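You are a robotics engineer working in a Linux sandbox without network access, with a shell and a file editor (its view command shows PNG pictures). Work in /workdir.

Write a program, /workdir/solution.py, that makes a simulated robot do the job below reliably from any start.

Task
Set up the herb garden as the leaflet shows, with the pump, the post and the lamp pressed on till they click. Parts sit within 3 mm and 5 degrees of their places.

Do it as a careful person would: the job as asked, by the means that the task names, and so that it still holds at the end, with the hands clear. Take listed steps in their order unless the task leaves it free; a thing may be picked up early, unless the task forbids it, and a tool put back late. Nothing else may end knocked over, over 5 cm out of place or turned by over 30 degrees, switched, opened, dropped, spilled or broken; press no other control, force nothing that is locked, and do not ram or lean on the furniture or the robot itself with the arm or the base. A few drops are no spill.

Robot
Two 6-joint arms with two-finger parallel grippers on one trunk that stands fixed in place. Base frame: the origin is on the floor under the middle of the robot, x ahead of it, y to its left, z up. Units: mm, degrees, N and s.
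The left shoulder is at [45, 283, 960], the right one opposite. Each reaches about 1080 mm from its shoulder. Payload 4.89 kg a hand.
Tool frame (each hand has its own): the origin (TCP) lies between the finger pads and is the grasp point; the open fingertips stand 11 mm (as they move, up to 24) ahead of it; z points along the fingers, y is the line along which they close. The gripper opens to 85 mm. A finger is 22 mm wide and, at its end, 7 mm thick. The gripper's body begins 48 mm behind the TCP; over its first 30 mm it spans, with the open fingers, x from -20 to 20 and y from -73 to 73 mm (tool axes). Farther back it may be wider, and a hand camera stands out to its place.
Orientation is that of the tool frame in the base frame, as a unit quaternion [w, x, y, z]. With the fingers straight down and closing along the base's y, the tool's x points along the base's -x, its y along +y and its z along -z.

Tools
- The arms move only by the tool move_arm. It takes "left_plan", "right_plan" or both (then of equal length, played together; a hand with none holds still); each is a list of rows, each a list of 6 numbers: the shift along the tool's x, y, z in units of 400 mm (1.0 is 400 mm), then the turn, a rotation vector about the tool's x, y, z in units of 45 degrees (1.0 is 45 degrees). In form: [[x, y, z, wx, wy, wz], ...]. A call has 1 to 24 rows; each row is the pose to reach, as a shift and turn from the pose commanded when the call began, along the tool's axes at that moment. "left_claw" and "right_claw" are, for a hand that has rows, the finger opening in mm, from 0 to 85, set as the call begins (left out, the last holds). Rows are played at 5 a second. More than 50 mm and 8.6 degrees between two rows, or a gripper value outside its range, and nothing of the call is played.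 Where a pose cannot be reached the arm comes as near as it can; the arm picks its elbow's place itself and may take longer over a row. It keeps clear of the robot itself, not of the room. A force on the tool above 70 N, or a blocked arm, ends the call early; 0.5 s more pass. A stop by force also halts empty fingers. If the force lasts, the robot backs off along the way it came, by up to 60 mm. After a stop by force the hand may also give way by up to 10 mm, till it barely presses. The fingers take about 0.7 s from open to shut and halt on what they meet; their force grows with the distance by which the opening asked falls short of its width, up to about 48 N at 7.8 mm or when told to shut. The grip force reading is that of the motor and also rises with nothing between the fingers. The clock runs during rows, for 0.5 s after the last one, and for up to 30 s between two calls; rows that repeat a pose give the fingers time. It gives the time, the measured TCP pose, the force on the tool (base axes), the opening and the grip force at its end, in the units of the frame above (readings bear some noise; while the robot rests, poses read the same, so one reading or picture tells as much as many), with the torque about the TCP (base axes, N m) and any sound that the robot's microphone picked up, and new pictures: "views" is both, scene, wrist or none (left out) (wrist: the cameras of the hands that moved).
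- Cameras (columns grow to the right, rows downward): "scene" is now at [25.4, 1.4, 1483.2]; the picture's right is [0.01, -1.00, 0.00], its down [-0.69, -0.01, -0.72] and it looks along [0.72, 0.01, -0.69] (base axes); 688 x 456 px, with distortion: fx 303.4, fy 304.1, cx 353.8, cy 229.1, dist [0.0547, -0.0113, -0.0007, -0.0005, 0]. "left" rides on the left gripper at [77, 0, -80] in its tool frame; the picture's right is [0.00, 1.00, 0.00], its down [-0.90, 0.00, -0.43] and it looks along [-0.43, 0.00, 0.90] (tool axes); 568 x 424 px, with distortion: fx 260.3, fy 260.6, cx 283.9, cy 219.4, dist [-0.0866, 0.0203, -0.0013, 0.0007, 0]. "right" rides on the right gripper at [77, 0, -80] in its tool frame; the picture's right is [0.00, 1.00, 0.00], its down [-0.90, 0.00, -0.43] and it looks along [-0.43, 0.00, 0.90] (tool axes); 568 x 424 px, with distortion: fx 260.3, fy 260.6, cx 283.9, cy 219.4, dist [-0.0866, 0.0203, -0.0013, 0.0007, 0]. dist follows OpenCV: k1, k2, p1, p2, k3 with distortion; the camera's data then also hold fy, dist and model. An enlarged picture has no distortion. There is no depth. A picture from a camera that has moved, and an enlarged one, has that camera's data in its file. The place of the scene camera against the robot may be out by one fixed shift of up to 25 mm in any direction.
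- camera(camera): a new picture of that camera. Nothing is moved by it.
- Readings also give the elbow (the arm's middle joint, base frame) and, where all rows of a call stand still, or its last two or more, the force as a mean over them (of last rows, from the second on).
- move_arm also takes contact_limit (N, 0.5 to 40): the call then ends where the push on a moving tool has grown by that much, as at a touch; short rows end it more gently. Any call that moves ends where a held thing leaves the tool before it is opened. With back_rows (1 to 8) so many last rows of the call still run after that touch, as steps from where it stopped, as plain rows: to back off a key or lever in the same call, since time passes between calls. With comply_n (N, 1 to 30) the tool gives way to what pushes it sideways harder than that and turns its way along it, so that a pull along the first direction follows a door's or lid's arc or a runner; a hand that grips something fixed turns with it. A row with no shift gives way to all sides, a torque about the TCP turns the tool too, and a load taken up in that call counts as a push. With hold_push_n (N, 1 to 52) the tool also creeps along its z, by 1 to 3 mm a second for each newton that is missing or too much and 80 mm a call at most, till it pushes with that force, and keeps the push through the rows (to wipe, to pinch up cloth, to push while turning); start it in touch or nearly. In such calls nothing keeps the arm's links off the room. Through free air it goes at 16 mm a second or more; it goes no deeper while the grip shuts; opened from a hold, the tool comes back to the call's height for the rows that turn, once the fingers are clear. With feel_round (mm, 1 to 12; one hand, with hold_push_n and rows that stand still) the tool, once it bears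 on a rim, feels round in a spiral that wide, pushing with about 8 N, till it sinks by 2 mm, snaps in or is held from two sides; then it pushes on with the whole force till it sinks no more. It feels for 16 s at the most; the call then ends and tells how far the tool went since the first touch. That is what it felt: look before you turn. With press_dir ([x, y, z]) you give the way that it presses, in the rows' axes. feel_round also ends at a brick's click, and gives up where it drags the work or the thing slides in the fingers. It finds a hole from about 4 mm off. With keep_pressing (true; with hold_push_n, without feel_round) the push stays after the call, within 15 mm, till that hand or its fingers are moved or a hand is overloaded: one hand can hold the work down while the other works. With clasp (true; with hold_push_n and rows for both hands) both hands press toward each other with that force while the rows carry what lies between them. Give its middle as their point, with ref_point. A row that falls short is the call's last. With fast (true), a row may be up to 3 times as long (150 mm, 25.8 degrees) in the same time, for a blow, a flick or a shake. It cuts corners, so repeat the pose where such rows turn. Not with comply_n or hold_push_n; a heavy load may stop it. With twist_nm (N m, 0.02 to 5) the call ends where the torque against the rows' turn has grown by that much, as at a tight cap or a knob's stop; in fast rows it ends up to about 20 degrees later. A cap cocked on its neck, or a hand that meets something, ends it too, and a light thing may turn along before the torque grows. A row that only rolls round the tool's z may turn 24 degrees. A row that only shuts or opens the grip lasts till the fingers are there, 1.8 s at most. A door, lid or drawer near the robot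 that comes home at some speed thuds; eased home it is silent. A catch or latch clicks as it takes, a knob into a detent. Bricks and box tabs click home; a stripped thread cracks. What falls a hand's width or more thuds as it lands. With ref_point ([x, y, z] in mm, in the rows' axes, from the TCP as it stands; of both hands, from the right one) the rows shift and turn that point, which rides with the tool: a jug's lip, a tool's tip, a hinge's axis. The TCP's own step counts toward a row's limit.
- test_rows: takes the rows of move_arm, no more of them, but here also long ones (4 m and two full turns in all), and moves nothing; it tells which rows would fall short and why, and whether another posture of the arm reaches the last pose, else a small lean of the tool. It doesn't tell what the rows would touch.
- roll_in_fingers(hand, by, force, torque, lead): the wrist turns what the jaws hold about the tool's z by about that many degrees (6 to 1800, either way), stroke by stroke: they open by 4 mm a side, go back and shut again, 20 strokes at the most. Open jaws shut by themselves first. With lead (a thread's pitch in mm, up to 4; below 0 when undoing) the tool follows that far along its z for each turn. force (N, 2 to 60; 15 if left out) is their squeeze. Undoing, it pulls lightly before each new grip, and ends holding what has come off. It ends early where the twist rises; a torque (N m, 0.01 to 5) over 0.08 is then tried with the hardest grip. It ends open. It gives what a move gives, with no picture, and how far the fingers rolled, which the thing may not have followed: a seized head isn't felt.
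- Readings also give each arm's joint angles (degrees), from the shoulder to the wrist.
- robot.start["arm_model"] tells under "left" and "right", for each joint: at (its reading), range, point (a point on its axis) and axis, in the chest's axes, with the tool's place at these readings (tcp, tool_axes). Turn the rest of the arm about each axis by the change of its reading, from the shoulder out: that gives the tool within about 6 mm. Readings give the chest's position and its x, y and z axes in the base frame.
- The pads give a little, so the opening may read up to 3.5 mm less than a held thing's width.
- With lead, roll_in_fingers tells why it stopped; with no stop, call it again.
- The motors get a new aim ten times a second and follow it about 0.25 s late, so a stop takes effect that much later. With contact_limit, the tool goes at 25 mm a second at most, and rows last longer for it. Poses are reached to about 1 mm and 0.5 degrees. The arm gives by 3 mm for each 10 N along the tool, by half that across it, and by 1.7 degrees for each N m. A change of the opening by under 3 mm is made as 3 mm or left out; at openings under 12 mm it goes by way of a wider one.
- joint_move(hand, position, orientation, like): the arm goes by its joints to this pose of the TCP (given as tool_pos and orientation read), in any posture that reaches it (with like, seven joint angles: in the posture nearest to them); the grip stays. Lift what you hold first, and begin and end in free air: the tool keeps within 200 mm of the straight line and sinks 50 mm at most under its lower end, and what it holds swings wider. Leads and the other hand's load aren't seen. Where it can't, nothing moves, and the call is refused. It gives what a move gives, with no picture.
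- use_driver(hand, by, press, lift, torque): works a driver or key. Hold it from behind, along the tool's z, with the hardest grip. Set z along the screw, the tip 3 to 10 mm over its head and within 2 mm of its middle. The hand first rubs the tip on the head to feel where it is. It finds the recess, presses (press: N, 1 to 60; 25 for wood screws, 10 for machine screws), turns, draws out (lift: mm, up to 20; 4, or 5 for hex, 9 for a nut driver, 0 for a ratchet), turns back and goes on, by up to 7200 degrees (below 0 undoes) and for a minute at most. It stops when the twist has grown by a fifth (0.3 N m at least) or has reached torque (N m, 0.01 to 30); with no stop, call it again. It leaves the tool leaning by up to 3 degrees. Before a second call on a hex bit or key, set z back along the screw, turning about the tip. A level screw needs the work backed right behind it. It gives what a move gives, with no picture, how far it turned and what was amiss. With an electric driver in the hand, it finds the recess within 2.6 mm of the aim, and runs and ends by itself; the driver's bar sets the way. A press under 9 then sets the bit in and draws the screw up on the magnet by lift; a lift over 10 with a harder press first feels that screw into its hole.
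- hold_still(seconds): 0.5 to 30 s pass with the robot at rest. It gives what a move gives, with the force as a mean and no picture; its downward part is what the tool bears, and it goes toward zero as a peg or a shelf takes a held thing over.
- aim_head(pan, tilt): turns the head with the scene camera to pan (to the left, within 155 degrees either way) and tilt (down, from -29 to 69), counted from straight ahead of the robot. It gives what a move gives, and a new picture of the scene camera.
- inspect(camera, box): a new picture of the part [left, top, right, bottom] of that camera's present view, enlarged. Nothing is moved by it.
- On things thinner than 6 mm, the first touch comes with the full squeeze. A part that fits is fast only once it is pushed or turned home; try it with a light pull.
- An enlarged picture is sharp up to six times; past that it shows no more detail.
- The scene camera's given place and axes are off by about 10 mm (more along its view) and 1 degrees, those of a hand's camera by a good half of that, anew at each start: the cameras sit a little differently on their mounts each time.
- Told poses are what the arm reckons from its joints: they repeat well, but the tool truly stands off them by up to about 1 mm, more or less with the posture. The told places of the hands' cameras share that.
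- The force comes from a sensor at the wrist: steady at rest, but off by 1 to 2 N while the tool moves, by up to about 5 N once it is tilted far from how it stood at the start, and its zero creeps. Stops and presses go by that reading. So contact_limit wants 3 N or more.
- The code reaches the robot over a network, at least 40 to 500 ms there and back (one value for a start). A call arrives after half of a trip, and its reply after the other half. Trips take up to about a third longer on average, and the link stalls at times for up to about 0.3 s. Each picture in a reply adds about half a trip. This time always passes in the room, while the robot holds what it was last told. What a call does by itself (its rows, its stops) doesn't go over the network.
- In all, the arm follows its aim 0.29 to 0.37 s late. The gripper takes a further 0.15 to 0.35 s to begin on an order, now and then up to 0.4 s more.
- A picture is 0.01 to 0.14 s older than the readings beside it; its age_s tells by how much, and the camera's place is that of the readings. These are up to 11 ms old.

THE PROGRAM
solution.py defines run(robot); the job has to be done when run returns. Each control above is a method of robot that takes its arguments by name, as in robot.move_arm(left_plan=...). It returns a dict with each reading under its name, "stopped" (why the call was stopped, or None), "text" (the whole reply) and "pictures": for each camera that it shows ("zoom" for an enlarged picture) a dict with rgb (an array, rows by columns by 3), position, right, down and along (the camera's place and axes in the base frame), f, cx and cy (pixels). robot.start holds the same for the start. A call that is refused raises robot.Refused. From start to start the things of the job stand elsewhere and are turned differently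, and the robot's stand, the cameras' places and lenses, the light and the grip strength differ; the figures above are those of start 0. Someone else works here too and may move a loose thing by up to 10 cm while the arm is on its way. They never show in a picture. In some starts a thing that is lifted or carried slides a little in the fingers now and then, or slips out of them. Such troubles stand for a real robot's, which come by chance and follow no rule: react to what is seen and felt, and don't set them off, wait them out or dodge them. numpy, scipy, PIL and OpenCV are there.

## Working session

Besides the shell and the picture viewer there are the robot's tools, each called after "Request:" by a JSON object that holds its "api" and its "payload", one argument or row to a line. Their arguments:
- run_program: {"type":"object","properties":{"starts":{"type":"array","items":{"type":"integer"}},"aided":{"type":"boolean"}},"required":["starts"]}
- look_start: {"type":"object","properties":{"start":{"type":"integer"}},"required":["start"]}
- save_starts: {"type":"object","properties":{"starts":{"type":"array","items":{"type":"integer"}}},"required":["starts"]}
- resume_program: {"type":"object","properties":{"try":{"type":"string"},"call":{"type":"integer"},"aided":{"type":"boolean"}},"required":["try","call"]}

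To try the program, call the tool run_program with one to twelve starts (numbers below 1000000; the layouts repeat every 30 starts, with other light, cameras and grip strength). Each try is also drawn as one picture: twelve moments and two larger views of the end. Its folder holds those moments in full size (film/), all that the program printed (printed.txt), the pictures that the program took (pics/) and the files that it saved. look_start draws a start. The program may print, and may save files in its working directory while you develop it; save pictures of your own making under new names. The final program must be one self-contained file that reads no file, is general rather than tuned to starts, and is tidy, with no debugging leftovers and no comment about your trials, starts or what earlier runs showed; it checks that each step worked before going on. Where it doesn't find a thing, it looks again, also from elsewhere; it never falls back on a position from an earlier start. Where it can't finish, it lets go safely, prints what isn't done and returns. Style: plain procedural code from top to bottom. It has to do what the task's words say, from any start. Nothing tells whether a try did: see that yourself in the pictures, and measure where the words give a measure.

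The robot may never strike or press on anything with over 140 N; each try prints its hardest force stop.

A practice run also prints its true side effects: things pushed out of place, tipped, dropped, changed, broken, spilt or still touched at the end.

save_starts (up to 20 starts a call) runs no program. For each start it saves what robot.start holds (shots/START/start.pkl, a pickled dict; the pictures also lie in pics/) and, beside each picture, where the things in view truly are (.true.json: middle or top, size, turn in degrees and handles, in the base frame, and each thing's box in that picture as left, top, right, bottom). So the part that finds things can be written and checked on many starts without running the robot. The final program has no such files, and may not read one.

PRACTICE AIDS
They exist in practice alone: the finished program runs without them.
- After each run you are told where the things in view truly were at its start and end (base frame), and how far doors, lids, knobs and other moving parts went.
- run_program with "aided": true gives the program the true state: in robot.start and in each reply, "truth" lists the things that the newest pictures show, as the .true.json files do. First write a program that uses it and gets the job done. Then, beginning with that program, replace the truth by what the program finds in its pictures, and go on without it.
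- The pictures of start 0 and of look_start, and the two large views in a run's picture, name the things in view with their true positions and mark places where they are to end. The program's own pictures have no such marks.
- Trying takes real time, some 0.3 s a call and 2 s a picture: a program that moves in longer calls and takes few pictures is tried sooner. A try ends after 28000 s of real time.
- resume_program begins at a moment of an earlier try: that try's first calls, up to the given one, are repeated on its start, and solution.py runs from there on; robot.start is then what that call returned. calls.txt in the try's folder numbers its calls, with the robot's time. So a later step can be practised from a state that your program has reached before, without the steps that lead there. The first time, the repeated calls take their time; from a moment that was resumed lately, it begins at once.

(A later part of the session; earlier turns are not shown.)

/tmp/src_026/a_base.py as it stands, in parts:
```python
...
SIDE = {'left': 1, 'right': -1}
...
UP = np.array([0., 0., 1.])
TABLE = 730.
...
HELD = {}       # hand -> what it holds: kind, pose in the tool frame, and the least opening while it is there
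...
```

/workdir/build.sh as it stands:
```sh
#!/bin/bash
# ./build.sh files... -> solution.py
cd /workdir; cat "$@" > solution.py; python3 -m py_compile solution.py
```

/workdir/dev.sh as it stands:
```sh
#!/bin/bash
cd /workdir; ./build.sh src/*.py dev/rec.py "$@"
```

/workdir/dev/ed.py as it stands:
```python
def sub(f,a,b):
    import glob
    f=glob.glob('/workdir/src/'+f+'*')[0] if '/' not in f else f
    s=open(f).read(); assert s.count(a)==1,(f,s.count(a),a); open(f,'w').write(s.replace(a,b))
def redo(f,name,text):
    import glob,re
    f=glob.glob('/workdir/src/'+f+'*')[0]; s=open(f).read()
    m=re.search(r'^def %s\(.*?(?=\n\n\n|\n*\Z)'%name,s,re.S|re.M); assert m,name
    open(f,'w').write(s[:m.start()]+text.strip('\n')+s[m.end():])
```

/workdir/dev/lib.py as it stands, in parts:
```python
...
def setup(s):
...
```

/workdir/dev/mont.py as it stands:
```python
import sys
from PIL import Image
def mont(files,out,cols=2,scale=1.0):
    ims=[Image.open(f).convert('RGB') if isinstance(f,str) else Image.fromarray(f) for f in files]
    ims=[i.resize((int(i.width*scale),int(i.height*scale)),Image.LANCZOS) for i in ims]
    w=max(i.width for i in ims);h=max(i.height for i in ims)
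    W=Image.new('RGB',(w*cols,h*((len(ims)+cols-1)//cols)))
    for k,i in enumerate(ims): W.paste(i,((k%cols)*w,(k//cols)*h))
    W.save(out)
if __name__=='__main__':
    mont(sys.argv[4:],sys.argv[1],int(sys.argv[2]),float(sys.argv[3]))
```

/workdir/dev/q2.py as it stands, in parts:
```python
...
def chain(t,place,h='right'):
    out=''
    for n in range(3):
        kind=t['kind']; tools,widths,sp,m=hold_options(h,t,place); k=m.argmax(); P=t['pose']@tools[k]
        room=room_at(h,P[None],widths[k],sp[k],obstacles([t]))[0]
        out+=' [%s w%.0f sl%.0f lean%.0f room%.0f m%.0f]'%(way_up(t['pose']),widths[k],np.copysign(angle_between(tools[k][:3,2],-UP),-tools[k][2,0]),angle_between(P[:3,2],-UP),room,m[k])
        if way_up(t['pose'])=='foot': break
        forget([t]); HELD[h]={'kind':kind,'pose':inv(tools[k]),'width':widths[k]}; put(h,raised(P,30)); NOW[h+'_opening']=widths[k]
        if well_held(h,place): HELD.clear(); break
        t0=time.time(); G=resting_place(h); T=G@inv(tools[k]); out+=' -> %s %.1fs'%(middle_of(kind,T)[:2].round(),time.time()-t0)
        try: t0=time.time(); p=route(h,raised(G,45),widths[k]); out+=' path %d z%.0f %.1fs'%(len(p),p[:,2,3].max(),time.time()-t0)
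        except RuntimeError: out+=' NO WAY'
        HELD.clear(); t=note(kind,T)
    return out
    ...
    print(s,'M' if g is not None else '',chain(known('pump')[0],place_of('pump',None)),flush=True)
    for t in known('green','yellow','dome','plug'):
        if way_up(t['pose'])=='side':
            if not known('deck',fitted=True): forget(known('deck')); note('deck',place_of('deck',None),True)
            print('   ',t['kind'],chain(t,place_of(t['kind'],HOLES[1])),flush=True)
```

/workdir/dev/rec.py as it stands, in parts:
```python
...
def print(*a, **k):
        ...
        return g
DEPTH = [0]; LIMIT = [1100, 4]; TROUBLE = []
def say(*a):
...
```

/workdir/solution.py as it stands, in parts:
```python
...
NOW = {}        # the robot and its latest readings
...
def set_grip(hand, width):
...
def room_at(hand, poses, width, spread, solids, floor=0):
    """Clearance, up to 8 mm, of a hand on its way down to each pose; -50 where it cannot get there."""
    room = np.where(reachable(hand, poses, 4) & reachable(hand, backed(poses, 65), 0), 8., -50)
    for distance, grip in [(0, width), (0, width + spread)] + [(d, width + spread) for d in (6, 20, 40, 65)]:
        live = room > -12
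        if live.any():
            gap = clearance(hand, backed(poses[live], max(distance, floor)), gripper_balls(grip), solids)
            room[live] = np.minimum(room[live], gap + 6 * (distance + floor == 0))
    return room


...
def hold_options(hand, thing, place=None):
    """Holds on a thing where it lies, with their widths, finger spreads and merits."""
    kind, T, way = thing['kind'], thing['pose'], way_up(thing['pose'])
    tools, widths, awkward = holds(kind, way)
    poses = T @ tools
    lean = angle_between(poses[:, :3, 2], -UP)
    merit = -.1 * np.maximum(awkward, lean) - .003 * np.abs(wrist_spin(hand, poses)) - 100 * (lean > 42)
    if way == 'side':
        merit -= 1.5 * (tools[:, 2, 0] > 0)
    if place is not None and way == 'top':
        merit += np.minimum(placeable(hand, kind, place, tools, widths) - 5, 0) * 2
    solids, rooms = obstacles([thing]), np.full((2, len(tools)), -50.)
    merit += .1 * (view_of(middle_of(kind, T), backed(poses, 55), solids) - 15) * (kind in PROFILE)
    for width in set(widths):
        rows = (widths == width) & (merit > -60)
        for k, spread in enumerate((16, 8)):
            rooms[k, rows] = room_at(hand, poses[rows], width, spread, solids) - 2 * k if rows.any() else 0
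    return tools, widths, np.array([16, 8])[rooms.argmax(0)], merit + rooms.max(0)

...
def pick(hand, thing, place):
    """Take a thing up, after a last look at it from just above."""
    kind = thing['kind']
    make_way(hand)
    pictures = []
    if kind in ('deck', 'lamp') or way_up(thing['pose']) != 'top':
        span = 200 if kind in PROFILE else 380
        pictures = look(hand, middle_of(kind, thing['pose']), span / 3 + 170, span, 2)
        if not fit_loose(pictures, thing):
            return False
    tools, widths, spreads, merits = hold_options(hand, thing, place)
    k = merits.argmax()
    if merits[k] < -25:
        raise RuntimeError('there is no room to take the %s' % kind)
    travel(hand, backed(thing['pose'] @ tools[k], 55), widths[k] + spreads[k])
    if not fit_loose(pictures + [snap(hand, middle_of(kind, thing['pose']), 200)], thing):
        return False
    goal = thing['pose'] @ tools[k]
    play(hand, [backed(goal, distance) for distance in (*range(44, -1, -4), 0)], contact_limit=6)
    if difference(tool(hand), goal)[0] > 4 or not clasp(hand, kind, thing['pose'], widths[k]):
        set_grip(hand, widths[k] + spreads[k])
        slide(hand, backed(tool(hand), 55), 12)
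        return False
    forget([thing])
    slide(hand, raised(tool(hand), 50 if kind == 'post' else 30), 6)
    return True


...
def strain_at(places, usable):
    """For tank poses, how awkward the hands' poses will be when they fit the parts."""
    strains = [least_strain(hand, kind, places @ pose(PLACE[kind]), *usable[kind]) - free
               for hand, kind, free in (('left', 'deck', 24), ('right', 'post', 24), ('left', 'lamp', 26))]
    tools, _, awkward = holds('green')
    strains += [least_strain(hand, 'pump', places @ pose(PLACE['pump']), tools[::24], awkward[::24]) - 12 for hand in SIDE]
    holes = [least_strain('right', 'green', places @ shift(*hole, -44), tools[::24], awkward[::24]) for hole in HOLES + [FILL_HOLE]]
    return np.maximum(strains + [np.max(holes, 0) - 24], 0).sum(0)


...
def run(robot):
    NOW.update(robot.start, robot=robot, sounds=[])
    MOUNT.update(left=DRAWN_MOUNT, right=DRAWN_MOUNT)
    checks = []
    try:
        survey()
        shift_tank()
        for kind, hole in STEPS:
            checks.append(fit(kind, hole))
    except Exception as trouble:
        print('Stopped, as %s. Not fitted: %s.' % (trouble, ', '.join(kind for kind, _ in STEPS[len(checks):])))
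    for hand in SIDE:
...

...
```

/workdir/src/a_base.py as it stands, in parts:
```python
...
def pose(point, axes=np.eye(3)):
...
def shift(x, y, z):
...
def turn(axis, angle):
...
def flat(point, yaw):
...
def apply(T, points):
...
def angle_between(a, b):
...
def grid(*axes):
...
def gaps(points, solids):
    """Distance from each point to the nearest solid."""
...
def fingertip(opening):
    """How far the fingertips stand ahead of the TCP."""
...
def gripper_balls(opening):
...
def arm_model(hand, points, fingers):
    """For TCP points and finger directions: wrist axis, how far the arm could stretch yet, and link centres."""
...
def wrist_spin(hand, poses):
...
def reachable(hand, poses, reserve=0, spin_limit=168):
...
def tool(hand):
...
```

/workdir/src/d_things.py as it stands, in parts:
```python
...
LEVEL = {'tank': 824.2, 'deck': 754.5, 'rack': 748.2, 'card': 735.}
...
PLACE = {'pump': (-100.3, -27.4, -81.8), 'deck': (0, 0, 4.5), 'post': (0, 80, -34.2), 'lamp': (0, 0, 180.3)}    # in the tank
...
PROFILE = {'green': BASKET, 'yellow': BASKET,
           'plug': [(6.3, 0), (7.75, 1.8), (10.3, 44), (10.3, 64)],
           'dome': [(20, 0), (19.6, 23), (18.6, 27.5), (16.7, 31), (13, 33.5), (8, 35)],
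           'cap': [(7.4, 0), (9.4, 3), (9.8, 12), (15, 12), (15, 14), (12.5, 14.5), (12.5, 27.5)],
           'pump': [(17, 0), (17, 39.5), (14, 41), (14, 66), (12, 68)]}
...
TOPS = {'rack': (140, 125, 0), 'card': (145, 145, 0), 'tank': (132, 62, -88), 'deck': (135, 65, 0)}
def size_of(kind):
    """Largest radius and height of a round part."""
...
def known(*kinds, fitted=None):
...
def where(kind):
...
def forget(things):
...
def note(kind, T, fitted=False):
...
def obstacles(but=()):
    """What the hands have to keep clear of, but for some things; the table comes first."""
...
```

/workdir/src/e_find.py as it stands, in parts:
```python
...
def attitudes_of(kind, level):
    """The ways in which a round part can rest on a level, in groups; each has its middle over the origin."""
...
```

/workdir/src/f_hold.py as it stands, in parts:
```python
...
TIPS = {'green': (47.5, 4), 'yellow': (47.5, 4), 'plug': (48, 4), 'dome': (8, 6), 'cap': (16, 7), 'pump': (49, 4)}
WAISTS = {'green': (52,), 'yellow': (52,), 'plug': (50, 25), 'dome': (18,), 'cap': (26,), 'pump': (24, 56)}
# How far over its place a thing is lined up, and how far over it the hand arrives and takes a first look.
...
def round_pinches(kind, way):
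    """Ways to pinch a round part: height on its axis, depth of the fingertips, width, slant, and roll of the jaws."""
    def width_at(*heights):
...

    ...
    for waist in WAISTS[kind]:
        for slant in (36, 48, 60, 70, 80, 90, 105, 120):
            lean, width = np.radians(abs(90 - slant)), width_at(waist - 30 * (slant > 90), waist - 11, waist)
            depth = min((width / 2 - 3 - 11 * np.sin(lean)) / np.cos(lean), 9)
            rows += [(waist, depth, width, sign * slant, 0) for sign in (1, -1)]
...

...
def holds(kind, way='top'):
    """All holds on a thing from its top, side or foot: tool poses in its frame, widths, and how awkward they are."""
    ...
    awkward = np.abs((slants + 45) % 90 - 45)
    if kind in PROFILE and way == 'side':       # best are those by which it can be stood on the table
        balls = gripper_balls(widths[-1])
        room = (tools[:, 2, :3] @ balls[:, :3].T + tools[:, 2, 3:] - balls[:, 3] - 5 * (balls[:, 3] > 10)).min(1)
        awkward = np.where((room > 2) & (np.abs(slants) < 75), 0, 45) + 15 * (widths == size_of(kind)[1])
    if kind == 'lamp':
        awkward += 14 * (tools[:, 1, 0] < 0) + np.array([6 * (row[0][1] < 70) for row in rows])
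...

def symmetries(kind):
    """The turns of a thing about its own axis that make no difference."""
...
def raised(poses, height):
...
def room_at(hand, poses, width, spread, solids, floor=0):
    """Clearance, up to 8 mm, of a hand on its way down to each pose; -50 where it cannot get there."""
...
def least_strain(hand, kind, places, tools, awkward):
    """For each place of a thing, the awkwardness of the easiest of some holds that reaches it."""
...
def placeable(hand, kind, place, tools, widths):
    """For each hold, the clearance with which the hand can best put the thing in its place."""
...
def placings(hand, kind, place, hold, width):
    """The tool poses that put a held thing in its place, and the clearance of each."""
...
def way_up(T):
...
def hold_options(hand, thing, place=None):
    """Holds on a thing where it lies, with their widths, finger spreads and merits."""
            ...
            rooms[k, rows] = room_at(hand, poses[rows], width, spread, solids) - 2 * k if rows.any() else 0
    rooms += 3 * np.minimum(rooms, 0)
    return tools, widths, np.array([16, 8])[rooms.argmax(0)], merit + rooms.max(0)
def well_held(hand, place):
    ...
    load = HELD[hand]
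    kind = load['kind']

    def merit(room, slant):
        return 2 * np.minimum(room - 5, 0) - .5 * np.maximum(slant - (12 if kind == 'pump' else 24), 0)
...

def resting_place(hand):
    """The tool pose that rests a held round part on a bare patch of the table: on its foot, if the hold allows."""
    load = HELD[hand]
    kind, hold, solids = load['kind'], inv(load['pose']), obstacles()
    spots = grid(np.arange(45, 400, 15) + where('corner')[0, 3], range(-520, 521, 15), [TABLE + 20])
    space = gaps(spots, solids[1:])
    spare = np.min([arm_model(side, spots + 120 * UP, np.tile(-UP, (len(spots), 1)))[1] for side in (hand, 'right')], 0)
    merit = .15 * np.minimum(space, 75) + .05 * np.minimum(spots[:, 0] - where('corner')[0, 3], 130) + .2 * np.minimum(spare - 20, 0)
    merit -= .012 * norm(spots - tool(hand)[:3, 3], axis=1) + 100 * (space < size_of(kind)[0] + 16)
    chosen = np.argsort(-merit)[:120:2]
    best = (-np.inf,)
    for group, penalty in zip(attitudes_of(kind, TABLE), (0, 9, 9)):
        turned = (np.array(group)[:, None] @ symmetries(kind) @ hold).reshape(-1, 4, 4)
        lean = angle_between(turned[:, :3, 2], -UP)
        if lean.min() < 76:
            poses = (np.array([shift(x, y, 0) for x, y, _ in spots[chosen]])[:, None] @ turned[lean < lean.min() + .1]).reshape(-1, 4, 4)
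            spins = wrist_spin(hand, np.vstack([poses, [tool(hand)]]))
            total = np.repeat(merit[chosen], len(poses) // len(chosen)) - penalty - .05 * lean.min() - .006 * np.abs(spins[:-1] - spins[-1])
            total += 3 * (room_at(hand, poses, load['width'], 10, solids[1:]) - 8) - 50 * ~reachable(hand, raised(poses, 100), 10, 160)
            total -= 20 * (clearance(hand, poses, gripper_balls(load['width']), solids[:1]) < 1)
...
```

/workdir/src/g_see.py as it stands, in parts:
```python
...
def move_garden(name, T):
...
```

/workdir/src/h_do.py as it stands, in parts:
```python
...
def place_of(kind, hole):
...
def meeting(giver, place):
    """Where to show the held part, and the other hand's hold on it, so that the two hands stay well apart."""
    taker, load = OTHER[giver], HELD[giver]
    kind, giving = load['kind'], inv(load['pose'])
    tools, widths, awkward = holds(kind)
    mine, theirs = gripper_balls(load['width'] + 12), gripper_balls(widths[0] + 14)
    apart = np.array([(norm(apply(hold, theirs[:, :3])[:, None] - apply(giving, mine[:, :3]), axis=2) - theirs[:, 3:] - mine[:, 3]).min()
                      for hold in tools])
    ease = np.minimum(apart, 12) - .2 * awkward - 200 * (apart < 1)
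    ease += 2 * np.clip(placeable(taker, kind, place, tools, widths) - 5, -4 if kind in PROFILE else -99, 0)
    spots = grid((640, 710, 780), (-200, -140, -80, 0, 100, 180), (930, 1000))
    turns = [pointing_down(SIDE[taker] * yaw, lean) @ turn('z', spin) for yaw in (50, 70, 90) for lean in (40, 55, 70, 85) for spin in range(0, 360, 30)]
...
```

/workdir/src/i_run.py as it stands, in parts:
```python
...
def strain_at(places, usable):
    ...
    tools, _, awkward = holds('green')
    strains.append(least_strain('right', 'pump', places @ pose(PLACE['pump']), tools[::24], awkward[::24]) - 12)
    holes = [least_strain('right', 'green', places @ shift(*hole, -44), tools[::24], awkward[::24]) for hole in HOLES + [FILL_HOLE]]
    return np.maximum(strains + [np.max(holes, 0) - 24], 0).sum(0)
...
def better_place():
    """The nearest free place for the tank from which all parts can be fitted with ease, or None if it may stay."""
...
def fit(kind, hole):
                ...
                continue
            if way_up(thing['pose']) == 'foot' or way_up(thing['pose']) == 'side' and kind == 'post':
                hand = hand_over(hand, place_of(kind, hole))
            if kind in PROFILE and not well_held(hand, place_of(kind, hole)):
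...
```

```bash
cd /workdir && python3 - <<'E'
exec(open('/workdir/dev/ed.py').read())
sub('f',"WAISTS = {'green': (52,), 'yellow': (52,), 'plug': (50, 25), 'dome': (18,), 'cap': (26,), 'pump': (24, 56)}",
"WAISTS = {'green': (20, 52), 'yellow': (20, 52), 'plug': (22, 50), 'dome': (11, 18), 'cap': (0, 26), 'pump': (17, 56)}")
sub('f',"""        for slant in (36, 48, 60, 70, 80, 90, 105, 120):
            lean, width = np.radians(abs(90 - slant)), width_at(waist - 30 * (slant > 90), waist - 11, waist)
""","""        for slant in range(42, 127, 12):
            lean = np.radians(abs(90 - slant))
            width = width_at(*np.linspace(waist - 11 - 20 * (slant > 90), waist + 10 + 20 * (slant < 70), 20))
""")
sub('f',"""    if kind in PROFILE and way == 'side':       # best are those by which it can be stood on the table
        balls = gripper_balls(widths[-1])
        room = (tools[:, 2, :3] @ balls[:, :3].T + tools[:, 2, 3:] - balls[:, 3] - 5 * (balls[:, 3] > 10)).min(1)
        awkward = np.where((room > 2) & (np.abs(slants) < 75), 0, 45) + 15 * (widths == size_of(kind)[1])
""","""    if kind in PROFILE and way == 'side':       # it should allow passing the part on, or else standing it on the table
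        balls = gripper_balls(widths[-1])
        stands = (tools[:, 2, :3] @ balls[:, :3].T + tools[:, 2, 3:] - balls[:, 3] - 5 * (balls[:, 3] > 10)).min(1) > 2
        passes = np.repeat([hands_apart(kind, *hold)[:72].max() > 5 for hold in zip(tools[::24], widths[::24])], 24)
        awkward = np.select([passes, stands & (np.abs(slants) < 75)], [.7 * awkward + 15 * (tools[:, 2, 0] > 0), 35], 80)
""")
sub('f','''def symmetries(kind):''','''def hands_apart(kind, giving, width):
    """For each hold from the top, the gap between that hand and one that holds the thing already."""
    tools, widths, _ = holds(kind)
    mine, theirs = gripper_balls(width + 12), gripper_balls(widths[0] + 14)
    return np.array([(norm(apply(hold, theirs[:, :3])[:, None] - apply(giving, mine[:, :3]), axis=2) - theirs[:, 3:] - mine[:, 3]).min()
                     for hold in tools])


def symmetries(kind):''')
redo('f','well_held','''
def fitness(kind, room, slant):
    """How well a hold serves for putting a thing in its place, by the room it leaves there and its slant; 0 at best."""
    return 2 * np.minimum(room - 5, 0) - .5 * np.maximum(slant - (12 if kind == 'pump' else 24), 0)


def well_held(hand, place):
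    """Whether the hold on a round part is about as good for fitting it as any."""
    load = HELD[hand]
    kind = load['kind']
    tools, widths, slants = holds(kind)
    room = placings(hand, kind, place, inv(load['pose']), load['width'])[1].max()
    best = fitness(kind, placeable('right', kind, place, tools, widths), slants).max()
    return fitness(kind, room, angle_between(load['pose'][:3, 2], -UP)) > best - 4


def free_spots(hand, kind):
    """Bare patches of the table, and for parts wider than its holes of the rack, with their merits."""
    front = where('corner')[0, 3]
    spots = grid(np.arange(45, 400, 10) + front, range(-520, 521, 10), [TABLE + 20])
    space = gaps(spots, obstacles()[1:])
    if kind in ('dome', 'pump'):
        inside = (TOPS['rack'][:2] - np.abs(apply(inv(where('rack')), spots)[:, :2])).min(1)
        spots[inside > 0, 2] += LEVEL['rack'] - TABLE
        space = np.where(inside > 0, np.minimum(gaps(spots, obstacles(known('rack'))[1:]), 1.5 * inside), space)
    spare = np.min([arm_model(side, spots + 120 * UP, np.tile(-UP, (len(spots), 1)))[1] for side in (hand, 'right')], 0)
    merit = .15 * np.minimum(space, 70) + .05 * np.minimum(spots[:, 0] - front, 130) + .1 * np.minimum(spare - 20, 0)
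    merit -= .01 * norm(spots - tool(hand)[:3, 3], axis=1) + 100 * (space < size_of(kind)[0] + 14)
    for _ in range(8):
        best = merit.argmax()
        yield spots[best] - 20 * UP, merit[best]
        merit[norm(spots - spots[best], axis=1) < 50] = -200
''')
redo('f','resting_place','''
def resting_place(hand):
    """The tool pose that rests a held round part where it can best be taken anew: on its foot, if the hold allows."""
    load = HELD[hand]
    kind, width, solids, best = load['kind'], load['width'], obstacles(), (-np.inf,)
    for spot, merit in free_spots(hand, kind):
        for group, penalty in zip(attitudes_of(kind, spot[2]), (0, 6, 6)):
            poses = (shift(*spot[:2], 0) @ np.array(group)[:, None] @ symmetries(kind) @ inv(load['pose'])).reshape(-1, 4, 4)
            lean = angle_between(poses[:, :3, 2], -UP)
            poses = poses[lean < lean.min() + .1]
            spins = wrist_spin(hand, np.vstack([poses, [tool(hand)]]))
            totals = merit - penalty - .03 * lean.min() - .004 * np.abs(spins[:-1] - spins[-1]) - 200 * (lean.min() > 76)
            totals += 3 * (room_at(hand, poses, width, 10, solids) - 7).clip(max=0) - 50 * ~reachable(hand, raised(poses, 100), 10, 160)
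            for k in np.argsort(-totals)[:1 if len(group) == 1 else 8]:
                if totals[k] > best[0]:
                    anew = hold_options('right', {'kind': kind, 'pose': poses[k] @ load['pose']})[3].max()
                    best = max(best, (totals[k] + 2 * min(anew - 7, 0), poses[k]), key=lambda option: option[0])
    return best[1]
''')
sub('h',"""    mine, theirs = gripper_balls(load['width'] + 12), gripper_balls(widths[0] + 14)
    apart = np.array([(norm(apply(hold, theirs[:, :3])[:, None] - apply(giving, mine[:, :3]), axis=2) - theirs[:, 3:] - mine[:, 3]).min()
                      for hold in tools])
    ease = np.minimum(apart, 12) - .2 * awkward - 200 * (apart < 1)
    ease += 2 * np.clip(placeable(taker, kind, place, tools, widths) - 5, -4 if kind in PROFILE else -99, 0)
""","""    mine, theirs = gripper_balls(load['width'] + 12), gripper_balls(widths[0] + 14)
    apart = hands_apart(kind, inv(load['pose']), load['width'])
    ease = np.minimum(apart, 12) - .15 * awkward - 200 * (apart < 1)
    ease += fitness(kind, placeable(taker, kind, place, tools, widths), awkward).clip(-15 if kind in PROFILE else -200)
""")
sub('h',"    kind, giving = load['kind'], inv(load['pose'])\n    tools, widths, awkward = holds(kind)\n    mine","    kind = load['kind']\n    tools, widths, awkward = holds(kind)\n    mine")
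sub('i',"""    strains.append(least_strain('right', 'pump', places @ pose(PLACE['pump']), tools[::24], awkward[::24]) - 12)
""","""    strains += [least_strain(hand, 'pump', places @ pose(PLACE['pump']), tools[::24], awkward[::24]) - 12 for hand in SIDE]
""")
sub('i',"""            if way_up(thing['pose']) == 'foot' or way_up(thing['pose']) == 'side' and kind == 'post':
""","""            if way_up(thing['pose']) != 'top' and hands_apart(kind, inv(HELD[hand]['pose']), HELD[hand]['width']).max() > 3:
""")
sub('/workdir/dev/q2.py',"""        if well_held(h,place): HELD.clear(); break
""","""        ap=hands_apart(kind,tools[k],widths[k]).max()
        if way_up(t['pose'])!='top' and ap>3:
            try:
                sh,hold,w=meeting(h,place); out+=' HO apart%.0f at %s sl%.0f'%(ap,sh[:3,3].round(),angle_between(hold[:3,2],-UP))
                HELD.clear(); HELD['left']={'kind':kind,'pose':inv(hold),'width':w}; out+=' ok' if well_held('left',place) else ' REGRASP'; HELD.clear(); break
            except RuntimeError: out+=' NOMEET'
        if well_held(h,place): HELD.clear(); break
""")
sub('/workdir/dev/q2.py',"        if way_up(t['pose'])=='foot': break\n","")
sub('/workdir/dev/q2.py',"""    for t in known('green','yellow','dome','plug'):
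        if way_up(t['pose'])=='side':
            if not known('deck',fitted=True): forget(known('deck')); note('deck',place_of('deck',None),True)
""","""    forget(known('deck')); note('deck',place_of('deck',None),True)
    for t in known('green','yellow','plug')+known('dome'):
        if t['kind']=='dome': forget(known('green','yellow','plug'))
        if way_up(t['pose'])!='top' or t['kind']=='dome' and hold_options('right',t)[3].max()<4.5:
""")
E
export OMP_NUM_THREADS=1; time (python3 dev/q2.py $(seq 0 14) > /tmp/a.txt 2>&1 & python3 dev/q2.py $(seq 15 29) > /tmp/b.txt 2>&1; wait); cat /tmp/a.txt /tmp/b.txt | sed 's/  */ /g; s/\. / /g; s/\.\]/]/g'
```

```text
0 M [top w28 sl0 lean0 room8 m8]
1 [side w34 sl102 lean10 room8 m7] HO apart12 at [ 770 -167 884] sl0 ok
 dome [foot w40 sl-156 lean24 room8 m6] HO apart22 at [647 4 922] sl12 ok
2 [side w34 sl102 lean14 room8 m6] HO apart31 at [ 780 -201 910] sl0 ok
3 [side w68 sl90 lean1 room8 m8] HO apart11 at [773 -20 902] sl0 ok
 dome [side w40 sl-54 lean36 room8 m3] -> [ 845 -440] 1.8s path 13 z836 0.0s [side w35 sl90 lean30 room8 m7] HO apart18 at [ 780 -144 908] sl0 ok
4 M [side w28 sl90 lean8 room6 m6] HO apart10 at [ 769 -111 883] sl12 ok
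 dome [foot w40 sl-156 lean24 room8 m6] HO apart22 at [719 183 924] sl12 ok
5 [side w34 sl102 lean6 room8 m7] HO apart12 at [ 770 -167 884] sl0 ok
6 [side w28 sl90 lean1 room7 m7] HO apart10 at [ 769 -171 883] sl0 ok
 green [side w24 sl90 lean8 room4 m4] HO apart23 at [ 780 -206 906] sl0 ok
7 [side w68 sl90 lean1 room8 m8] HO apart11 at [ 773 -100 902] sl0 ok
 dome [foot w40 sl-156 lean24 room8 m5] HO apart22 at [719 183 924] sl12 ok
8 [side w28 sl-90 lean3 room8 m6] HO apart7 at [ 780 -173 883] sl0 ok
 dome [side w40 sl-54 lean36 room8 m3] -> [ 895 -420] 0.3s path 33 z974 1.1s [top w40 sl-12 lean12 room8 m7]
 dome [top w40 sl24 lean24 room6 m3]
9 [side w34 sl90 lean1 room8 m8] HO apart28 at [ 780 -204 908] sl0 ok
10 M [side w34 sl102 lean19 room7 m5] HO apart31 at [ 780 -141 910] sl0 ok
11 M [side w34 sl90 lean2 room8 m6] HO apart28 at [779 -84 908] sl12 ok
12 [side w28 sl-78 lean18 room8 m-2] -> [ 755 -200] 0.8s path 21 z1005 0.1s [side w68 sl90 lean0 room8 m8] HO apart11 at [ 797 -150 901] sl0 ok
 dome [foot w40 sl-144 lean36 room8 m4] HO apart20 at [720 -74 992] sl12 ok
13 [side w34 sl102 lean13 room8 m7] HO apart31 at [ 784 -208 912] sl12 ok
 dome [foot w40 sl-156 lean24 room8 m6] HO apart22 at [719 183 924] sl12 ok
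14 M [side w34 sl-54 lean17 room8 m4] HO apart12 at [ 780 -195 903] sl36 REGRASP
 dome [foot w40 sl-156 lean24 room8 m5] HO apart22 at [786 188 994] sl12 ok
15 M [side w68 sl90 lean2 room8 m8] HO apart11 at [ 780 -161 902] sl0 ok
16 M [side w68 sl90 lean15 room8 m7] HO apart11 at [ 780 -161 902] sl0 ok
17 M [side w28 sl90 lean1 room8 m6] HO apart10 at [ 769 -111 883] sl12 ok
18 M [side w34 sl90 lean15 room6 m5] HO apart28 at [ 780 -144 908] sl0 ok
 dome [foot w40 sl-156 lean24 room8 m5] HO apart22 at [648 -75 994] sl12 ok
19 M [side w34 sl114 lean27 room5 m1] HO apart33 at [ 780 -143 913] sl0 ok
 dome [foot w40 sl-156 lean24 room8 m5] HO apart22 at [647 4 922] sl12 ok
20 M [side w68 sl90 lean16 room8 m7] HO apart11 at [ 773 -100 902] sl0 ok
 dome [foot w40 sl-168 lean12 room8 m7] HO apart24 at [714 187 925] sl12 ok
 dome [foot w40 sl-156 lean24 room8 m5] HO apart22 at [719 183 924] sl12 ok
21 M [side w34 sl126 lean12 room8 m5] HO apart13 at [ 778 -118 899] sl12 ok
 dome [top w40 sl-36 lean36 room6 m0] -> [ 845 -320] 0.4s path 23 z1029 0.4s [top w40 sl0 lean0 room8 m8]
 dome [foot w40 sl-156 lean24 room8 m5] HO apart22 at [786 188 994] sl12 ok
22 M [side w34 sl-114 lean27 room7 m2] HO apart13 at [ 793 -239 899] sl12 ok
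 dome [foot w40 sl-156 lean24 room8 m6] HO apart22 at [719 183 924] sl12 ok
23 [side w34 sl-114 lean18 room8 m4] HO apart13 at [ 780 -176 893] sl0 ok
 dome [foot w40 sl-168 lean12 room8 m7] HO apart24 at [648 5 998] sl12 ok
 dome [top w40 sl36 lean36 room8 m4] -> [ 835 -270] 0.3s path 18 z990 0.5s [top w40 sl12 lean12 room8 m7]
24 M [side w34 sl126 lean9 room8 m5] HO apart13 at [ 778 -118 899] sl12 ok
25 [side w68 sl90 lean15 room8 m7] HO apart11 at [ 780 -161 902] sl0 ok
26 M [side w28 sl-78 lean14 room8 m-1] -> [ 855 -330] 1.0s path 10 z825 1.4s [side w28 sl90 lean0 room8 m8] HO apart10 at [ 769 -171 883] sl0 ok
 dome [top w40 sl0 lean0 room2 m2]
 dome [foot w40 sl-156 lean24 room8 m5] HO apart22 at [648 -75 994] sl12 ok
27 M [side w34 sl102 lean8 room8 m7] HO apart12 at [ 770 -107 884] sl12 ok
 dome [foot w40 sl-168 lean12 room8 m7] HO apart24 at [714 187 925] sl12 ok
28 [side w68 sl90 lean16 room5 m4] HO apart11 at [ 797 -217 905] sl0 ok
 dome [side w40 sl-54 lean36 room8 m3] -> [ 755 -420] 0.3s path 26 z879 0.0s [top w40 sl0 lean0 room8 m8]
29 [top w28 sl24 lean24 room8 m6]
 dome [foot w40 sl-156 lean24 room8 m5] HO apart22 at [647 4 922] sl12 ok
real	2m13.690s
user	4m8.134s
sys	0m9.666s
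```

```bash
cd /workdir && python3 - <<'E'
exec(open('/workdir/dev/ed.py').read())
redo('f','hands_apart','''
def hands_apart(kind, giving, width):
    """For each hold from the top, the gap between that hand and one that holds the thing already."""
    tools, widths, _ = holds(kind)
    mine, theirs = np.vstack([gripper_balls(width), gripper_balls(width + 14)]), gripper_balls(widths[0] + 14)
    return np.array([(norm(apply(hold, theirs[:, :3])[:, None] - apply(giving, mine[:, :3]), axis=2) - theirs[:, 3:] - mine[:, 3]).min()
                     for hold in tools])


def passable(kind, giving, width):
    """Whether a hold leaves the top of a thing free for the other hand."""
    if kind not in PROFILE:
        return kind == 'post'
    low = apply(giving, (0, 0, fingertip(width) - 6))[2] < size_of(kind)[1] / 2 - 3
    return low and hands_apart(kind, giving, width)[holds(kind)[2] < 20].max() > 5
''')
sub('f',"[hands_apart(kind, *hold)[:72].max() > 5 for hold in","[passable(kind, *hold) for hold in")
sub('i',"hands_apart(kind, inv(HELD[hand]['pose']), HELD[hand]['width']).max() > 3:","passable(kind, inv(HELD[hand]['pose']), HELD[hand]['width']):")
sub('/workdir/dev/q2.py',"and ap>3:","and passable(kind,tools[k],widths[k]):")
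sub('/workdir/dev/q2.py',"if way_up(t['pose'])!='top' or t['kind']=='dome' and hold_options('right',t)[3].max()<4.5:","if way_up(t['pose'])=='side' or s in (12,20) and way_up(t['pose'])=='foot':")
E
python3 - <<'E'
exec(open('/workdir/dev/lib.py').read())
for k in ('pump','dome','green','plug','cap'):
    t,w,a=holds(k,'side'); print(k,[ '%d/%d/w%d:%d'%(r[0],r[3],r[2],x) for r,x in zip(round_pinches(k,'side'),a[::24]) if x<80])
    t,w,a=holds(k,'foot'); print('  foot',[passable(k,*h) for h in zip(t[::24],w[::24])])
E
export OMP_NUM_THREADS=1; time (python3 dev/q2.py $(seq 0 14) > /tmp/a.txt 2>&1 & python3 dev/q2.py $(seq 15 29) > /tmp/b.txt 2>&1; wait); cat /tmp/a.txt /tmp/b.txt | sed 's/  */ /g; s/\. / /g; s/\.\]/]/g; s/ at \[[^]]*\]//; s/side //g'
```

```text
pump ['17/42/w34:35', '17/-42/w34:35', '17/54/w34:25', '17/-54/w34:35', '17/66/w34:16', '17/78/w34:8', '17/-78/w34:23', '17/90/w34:0', '17/-90/w34:15', '17/102/w34:8', '17/-102/w34:23', '17/114/w34:16', '17/-114/w34:31', '17/126/w34:25', '17/-126/w34:40', '56/42/w28:35', '56/-42/w28:35', '56/54/w28:35', '56/-54/w28:35', '56/-66/w28:35']
  foot [np.True_, np.True_, np.True_, np.True_, np.True_, np.True_, np.True_]
dome ['11/90/w40:0', '11/-90/w40:15', '11/102/w40:8', '11/-102/w40:23', '11/114/w40:16', '11/-114/w40:31', '11/126/w40:25', '11/-126/w40:40', '18/42/w39:35', '18/-42/w39:35', '18/-54/w39:35']
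  foot [np.True_, np.True_, np.True_, np.True_, np.True_, np.True_, np.True_]
green ['20/42/w34:35', '20/-42/w34:35', '20/-54/w34:35', '20/66/w34:16', '20/78/w24:8', '20/-78/w24:23', '20/90/w24:0', '20/-90/w24:15', '20/102/w24:8', '20/-102/w24:23', '20/114/w24:16', '20/-114/w24:31', '20/126/w24:25', '20/-126/w24:40', '52/42/w34:35', '52/-42/w34:35', '52/54/w34:35', '52/-54/w34:35', '52/-66/w34:35']
  foot [np.True_, np.True_, np.True_, np.True_, np.True_, np.True_, np.True_]
plug ['22/42/w20:35', '22/-42/w20:35', '22/54/w20:25', '22/-54/w20:35', '22/66/w20:16', '22/78/w19:8', '22/-78/w19:23', '22/90/w19:0', '22/-90/w19:15', '22/102/w19:8', '22/-102/w19:23', '22/114/w19:16', '22/-114/w19:31', '22/126/w19:25', '22/-126/w19:40', '50/42/w20:35', '50/-42/w20:35', '50/54/w20:35', '50/-54/w20:35', '50/-66/w20:35']
  foot [np.True_, np.True_, np.True_, np.True_, np.True_, np.True_, np.True_]
cap ['0/66/w30:16', '0/78/w19:8', '0/-78/w19:23', '0/90/w19:0', '0/-90/w19:15', '0/102/w19:8', '0/-102/w19:23', '0/114/w19:16', '0/-114/w19:31', '0/126/w19:25', '0/-126/w19:40', '26/42/w25:35', '26/-42/w25:35', '26/-54/w25:35']
  foot [np.True_, np.True_, np.True_, np.True_, np.True_, np.True_, np.True_]
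0 M [top w28 sl0 lean0 room8 m8]
1 [w34 sl102 lean18 room6 m4] HO apart29 sl0 ok
2 [w34 sl102 lean14 room8 m6] HO apart29 sl0 ok
3 [w34 sl90 lean1 room8 m8] HO apart25 sl0 ok
 dome [w40 sl-54 lean36 room8 m3] -> [ 875 -480] 2.6s path 33 z801 0.0s [top w40 sl36 lean36 room8 m4] -> [ 865 -470] 0.6s path 2 z806 0.0s [top w40 sl24 lean24 room8 m5]
4 M [w34 sl78 lean20 room0 m-1] HO apart23 sl12 ok
5 [w34 sl-90 lean6 room8 m6] HO apart23 sl0 ok
6 [w34 sl126 lean35 room6 m2] HO apart31 sl0 ok
 green [w24 sl90 lean8 room4 m4] HO apart21 sl0 ok
7 [w34 sl90 lean1 room8 m8] HO apart25 sl0 ok
8 [w34 sl-78 lean21 room7 m2] HO apart23 sl0 ok
 dome [w40 sl-54 lean36 room8 m3] -> [ 895 -420] 0.3s path 33 z974 1.1s [top w40 sl-12 lean12 room8 m7]
9 [w34 sl90 lean1 room8 m8] HO apart25 sl0 ok
10 M [w34 sl102 lean19 room7 m5] HO apart29 sl0 ok
11 M [w34 sl90 lean2 room8 m6] HO apart25 sl12 ok
12 [w28 sl-78 lean18 room8 m-2] -> [ 755 -200] 0.8s path 21 z1005 0.1s [w34 sl90 lean0 room8 m8] HO apart25 sl0 ok
 dome [foot w40 sl-144 lean36 room8 m4] HO apart16 sl12 ok
13 [w34 sl102 lean13 room8 m7] HO apart29 sl12 ok
14 M [w34 sl-54 lean17 room8 m4] -> [ 765 -520] 0.8s path 33 z1040 1.5s [top w28 sl24 lean24 room8 m5]
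15 M [w34 sl-78 lean10 room8 m5] HO apart23 sl0 ok
16 M [w34 sl90 lean15 room5 m4] HO apart25 sl0 ok
17 M [w28 sl90 lean1 room8 m-2] -> [ 855 -200] 2.7s path 18 z915 1.5s [w34 sl90 lean0 room7 m7] HO apart25 sl12 ok
18 M [w34 sl90 lean15 room6 m5] HO apart25 sl0 ok
19 M [w34 sl114 lean27 room5 m1] HO apart30 sl0 ok
20 M [w68 sl90 lean16 room8 m-1] -> [ 855 -380] 1.1s path 19 z1035 1.4s [w34 sl90 lean0 room8 m8] HO apart25 sl0 ok
 dome [foot w40 sl-168 lean12 room8 m7] HO apart20 sl12 ok
 dome [foot w40 sl-156 lean24 room8 m5] HO apart18 sl12 ok
21 M [w34 sl114 lean11 room6 m3] HO apart30 sl0 ok
22 M [w34 sl-66 lean26 room8 m-1] -> [ 855 -430] 0.5s path 10 z823 1.5s [w34 sl90 lean0 room8 m8] HO apart25 sl12 ok
23 [w34 sl-102 lean16 room6 m0] HO apart29 sl0 ok
24 M [w34 sl126 lean18 room5 m1] HO apart31 sl0 ok
25 [w34 sl90 lean15 room4 m3] HO apart25 sl0 ok
26 M [w28 sl-78 lean14 room8 m-1] -> [ 855 -330] 1.1s path 10 z825 1.5s [w34 sl90 lean0 room8 m8] HO apart25 sl0 ok
27 M [w34 sl-90 lean4 room8 m6] HO apart23 sl12 ok
28 [w68 sl90 lean16 room5 m-4] -> [ 905 -430] 0.4s path 16 z973 1.3s [w34 sl90 lean0 room8 m8] HO apart25 sl0 ok
 dome [w40 sl-54 lean36 room8 m3] -> [ 755 -420] 0.3s path 26 z879 0.0s [top w40 sl0 lean0 room8 m8]
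29 [top w28 sl24 lean24 room8 m6]
real	1m46.413s
user	3m11.850s
sys	0m6.367s
```

```bash
cd /workdir && python3 - <<'E'
exec(open('/workdir/dev/ed.py').read())
sub('f',"rooms += 3 * np.minimum(rooms, 0)","rooms += 1.5 * np.minimum(rooms - 3, 0)")
sub('f',"    for _ in range(8):\n        best = merit.argmax()","    for _ in range(14):\n        best = merit.argmax()")
E
cat > dev/q3.py <<'E'
exec(open('/workdir/dev/lib.py').read())
rng=np.random.default_rng(int(sys.argv[1]))
for s in map(int,sys.argv[1:]):
    setup(s); g=better_place()
    if g is not None: move_garden('tank',g)
    forget(known('pump'))
    for n in range(10):
        yaw=rng.uniform(0,360); a=np.radians(yaw); hx=34*abs(np.cos(a))+17*abs(np.sin(a)); hy=34*abs(np.sin(a))+17*abs(np.cos(a))
        x,y=np.clip(rng.uniform(-1.15,1.15)*(132-hx),hx-132,132-hx),np.clip(rng.uniform(-2,2)*(62-hy),hy-62,62-hy)
        t={'kind':'pump','pose':where('tank')@flat((x,y,-88+17),yaw)@turn('y',90)@shift(0,0,-34)}
        out=[]
        for h in SIDE:
            tools,widths,sp,m=hold_options(h,t); k=m.argmax(); P=t['pose']@tools[k]
            out.append((round(m[k]),'%s w%.0f lean%.0f room%.0f'%(h[0],widths[k],angle_between(P[:3,2],-UP),room_at(h,P[None],widths[k],sp[k],obstacles())[0])))
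        print(s,'gap x%.0f y%.0f ang%.0f'%(132-hx-abs(x),62-hy-abs(y),abs((yaw+90)%180-90)),*max(out),flush=True)
E
export OMP_NUM_THREADS=1; time (python3 dev/q3.py 6 16 > /tmp/a.txt 2>&1 & python3 dev/q3.py 3 10 > /tmp/b.txt 2>&1; wait); cat /tmp/a.txt /tmp/b.txt | sort -t g -k3 -n | paste - -
```

```text
6 gap x0 y0 ang3 -3 r w34 lean0 room1	3 gap x21 y3 ang8 -18 r w34 lean12 room-2
3 gap x51 y10 ang10 -5 r w68 lean0 room3	16 gap x46 y0 ang11 -5 r w34 lean0 room-0
6 gap x61 y18 ang14 -1 r w68 lean0 room8	3 gap x48 y15 ang16 -8 r w68 lean0 room2
16 gap x15 y0 ang24 -25 l w34 lean15 room-8	10 gap x31 y16 ang25 -12 r w34 lean19 room-2
3 gap x75 y2 ang25 -11 r w68 lean15 room1	3 gap x6 y22 ang30 -7 r w34 lean0 room-1
16 gap x55 y20 ang31 -6 r w68 lean0 room3	3 gap x37 y0 ang31 -12 l w34 lean15 room-2
16 gap x45 y24 ang33 -8 r w68 lean0 room2	10 gap x70 y0 ang36 -7 l w28 lean15 room3
16 gap x0 y0 ang38 -19 r w34 lean19 room-5	3 gap x76 y24 ang39 1 r w34 lean12 room3
16 gap x85 y23 ang41 4 l w34 lean15 room5	3 gap x71 y25 ang41 3 l w34 lean12 room4
6 gap x0 y0 ang44 -15 r w34 lean32 room-3	6 gap x27 y26 ang44 2 r w34 lean12 room4
10 gap x6 y9 ang45 -1 r w34 lean12 room3	6 gap x0 y12 ang45 -8 r w34 lean19 room2
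10 gap x47 y19 ang46 -1 r w34 lean12 room8	6 gap x17 y19 ang48 -8 r w28 lean15 room2
16 gap x55 y0 ang50 5 r w34 lean12 room8	10 gap x53 y4 ang53 0 l w28 lean0 room8
10 gap x74 y23 ang54 5 r w34 lean12 room6	16 gap x42 y0 ang54 3 r w34 lean15 room4
6 gap x83 y12 ang54 0 r w28 lean0 room8	6 gap x62 y7 ang63 2 r w34 lean19 room5
10 gap x27 y17 ang66 2 l w34 lean15 room4	16 gap x32 y0 ang69 -4 l w28 lean15 room7
3 gap x55 y0 ang71 7 r w34 lean0 room7	10 gap x47 y3 ang73 5 r w34 lean15 room6
6 gap x0 y0 ang77 -8 l w34 lean0 room-1	10 gap x26 y9 ang79 3 r w34 lean15 room4
16 gap x94 y0 ang81 7 r w34 lean0 room8	3 gap x0 y4 ang82 -8 l w34 lean12 room-1
10 gap x15 y0 ang87 -13 r w34 lean30 room-1	6 gap x103 y0 ang87 7 l w34 lean0 room7
real	0m7.798s
user	0m14.111s
sys	0m0.224s
```

```bash
cd /workdir && python3 - <<'E'
exec(open('/workdir/dev/ed.py').read())
sub('f',"""            room[live] = np.minimum(room[live], gap + 6 * (distance + floor == 0))
""","""            room[live] = np.minimum(room[live], gap + (6 + 4 * np.minimum(gap, 0)) * (distance + floor == 0))
""")
sub('f',"""    solids, rooms = obstacles([thing]), np.full((2, len(tools)), -50.)
""","""    for missed in NOW.get('missed', ()):
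        merit -= 5 * (np.abs(poses - missed)[:, :3] / (.3, .3, .3, 12) < 1).all((1, 2))
    solids, rooms = obstacles([thing]), np.full((2, len(tools)), -50.)
""")
sub('h',"""thing['pose'], widths[k]):
        set_grip(hand, widths[k] + spreads[k])
""","""thing['pose'], widths[k]):
        NOW['missed'].append(goal)
        set_grip(hand, widths[k] + spreads[k])
""")
sub('h',"if merits[k] < -25:","if merits[k] < -40:")
sub('i',"robot=robot, sounds=[])","robot=robot, sounds=[], missed=[])")
E
export OMP_NUM_THREADS=1; time (python3 dev/q3.py 6 16 > /tmp/a.txt 2>&1 & python3 dev/q3.py 3 10 > /tmp/b.txt 2>&1; wait); cat /tmp/a.txt /tmp/b.txt | sort -t g -k3 -n | awk '$5<-6' | paste - -; sed -i 's/LIMIT = \[1100, 4\]/LIMIT = [1100, 5]/' dev/rec.py; ./dev.sh; cp solution.py dev/sol_028.py
```

```text
real	0m5.993s
user	0m10.713s
sys	0m0.192s
```

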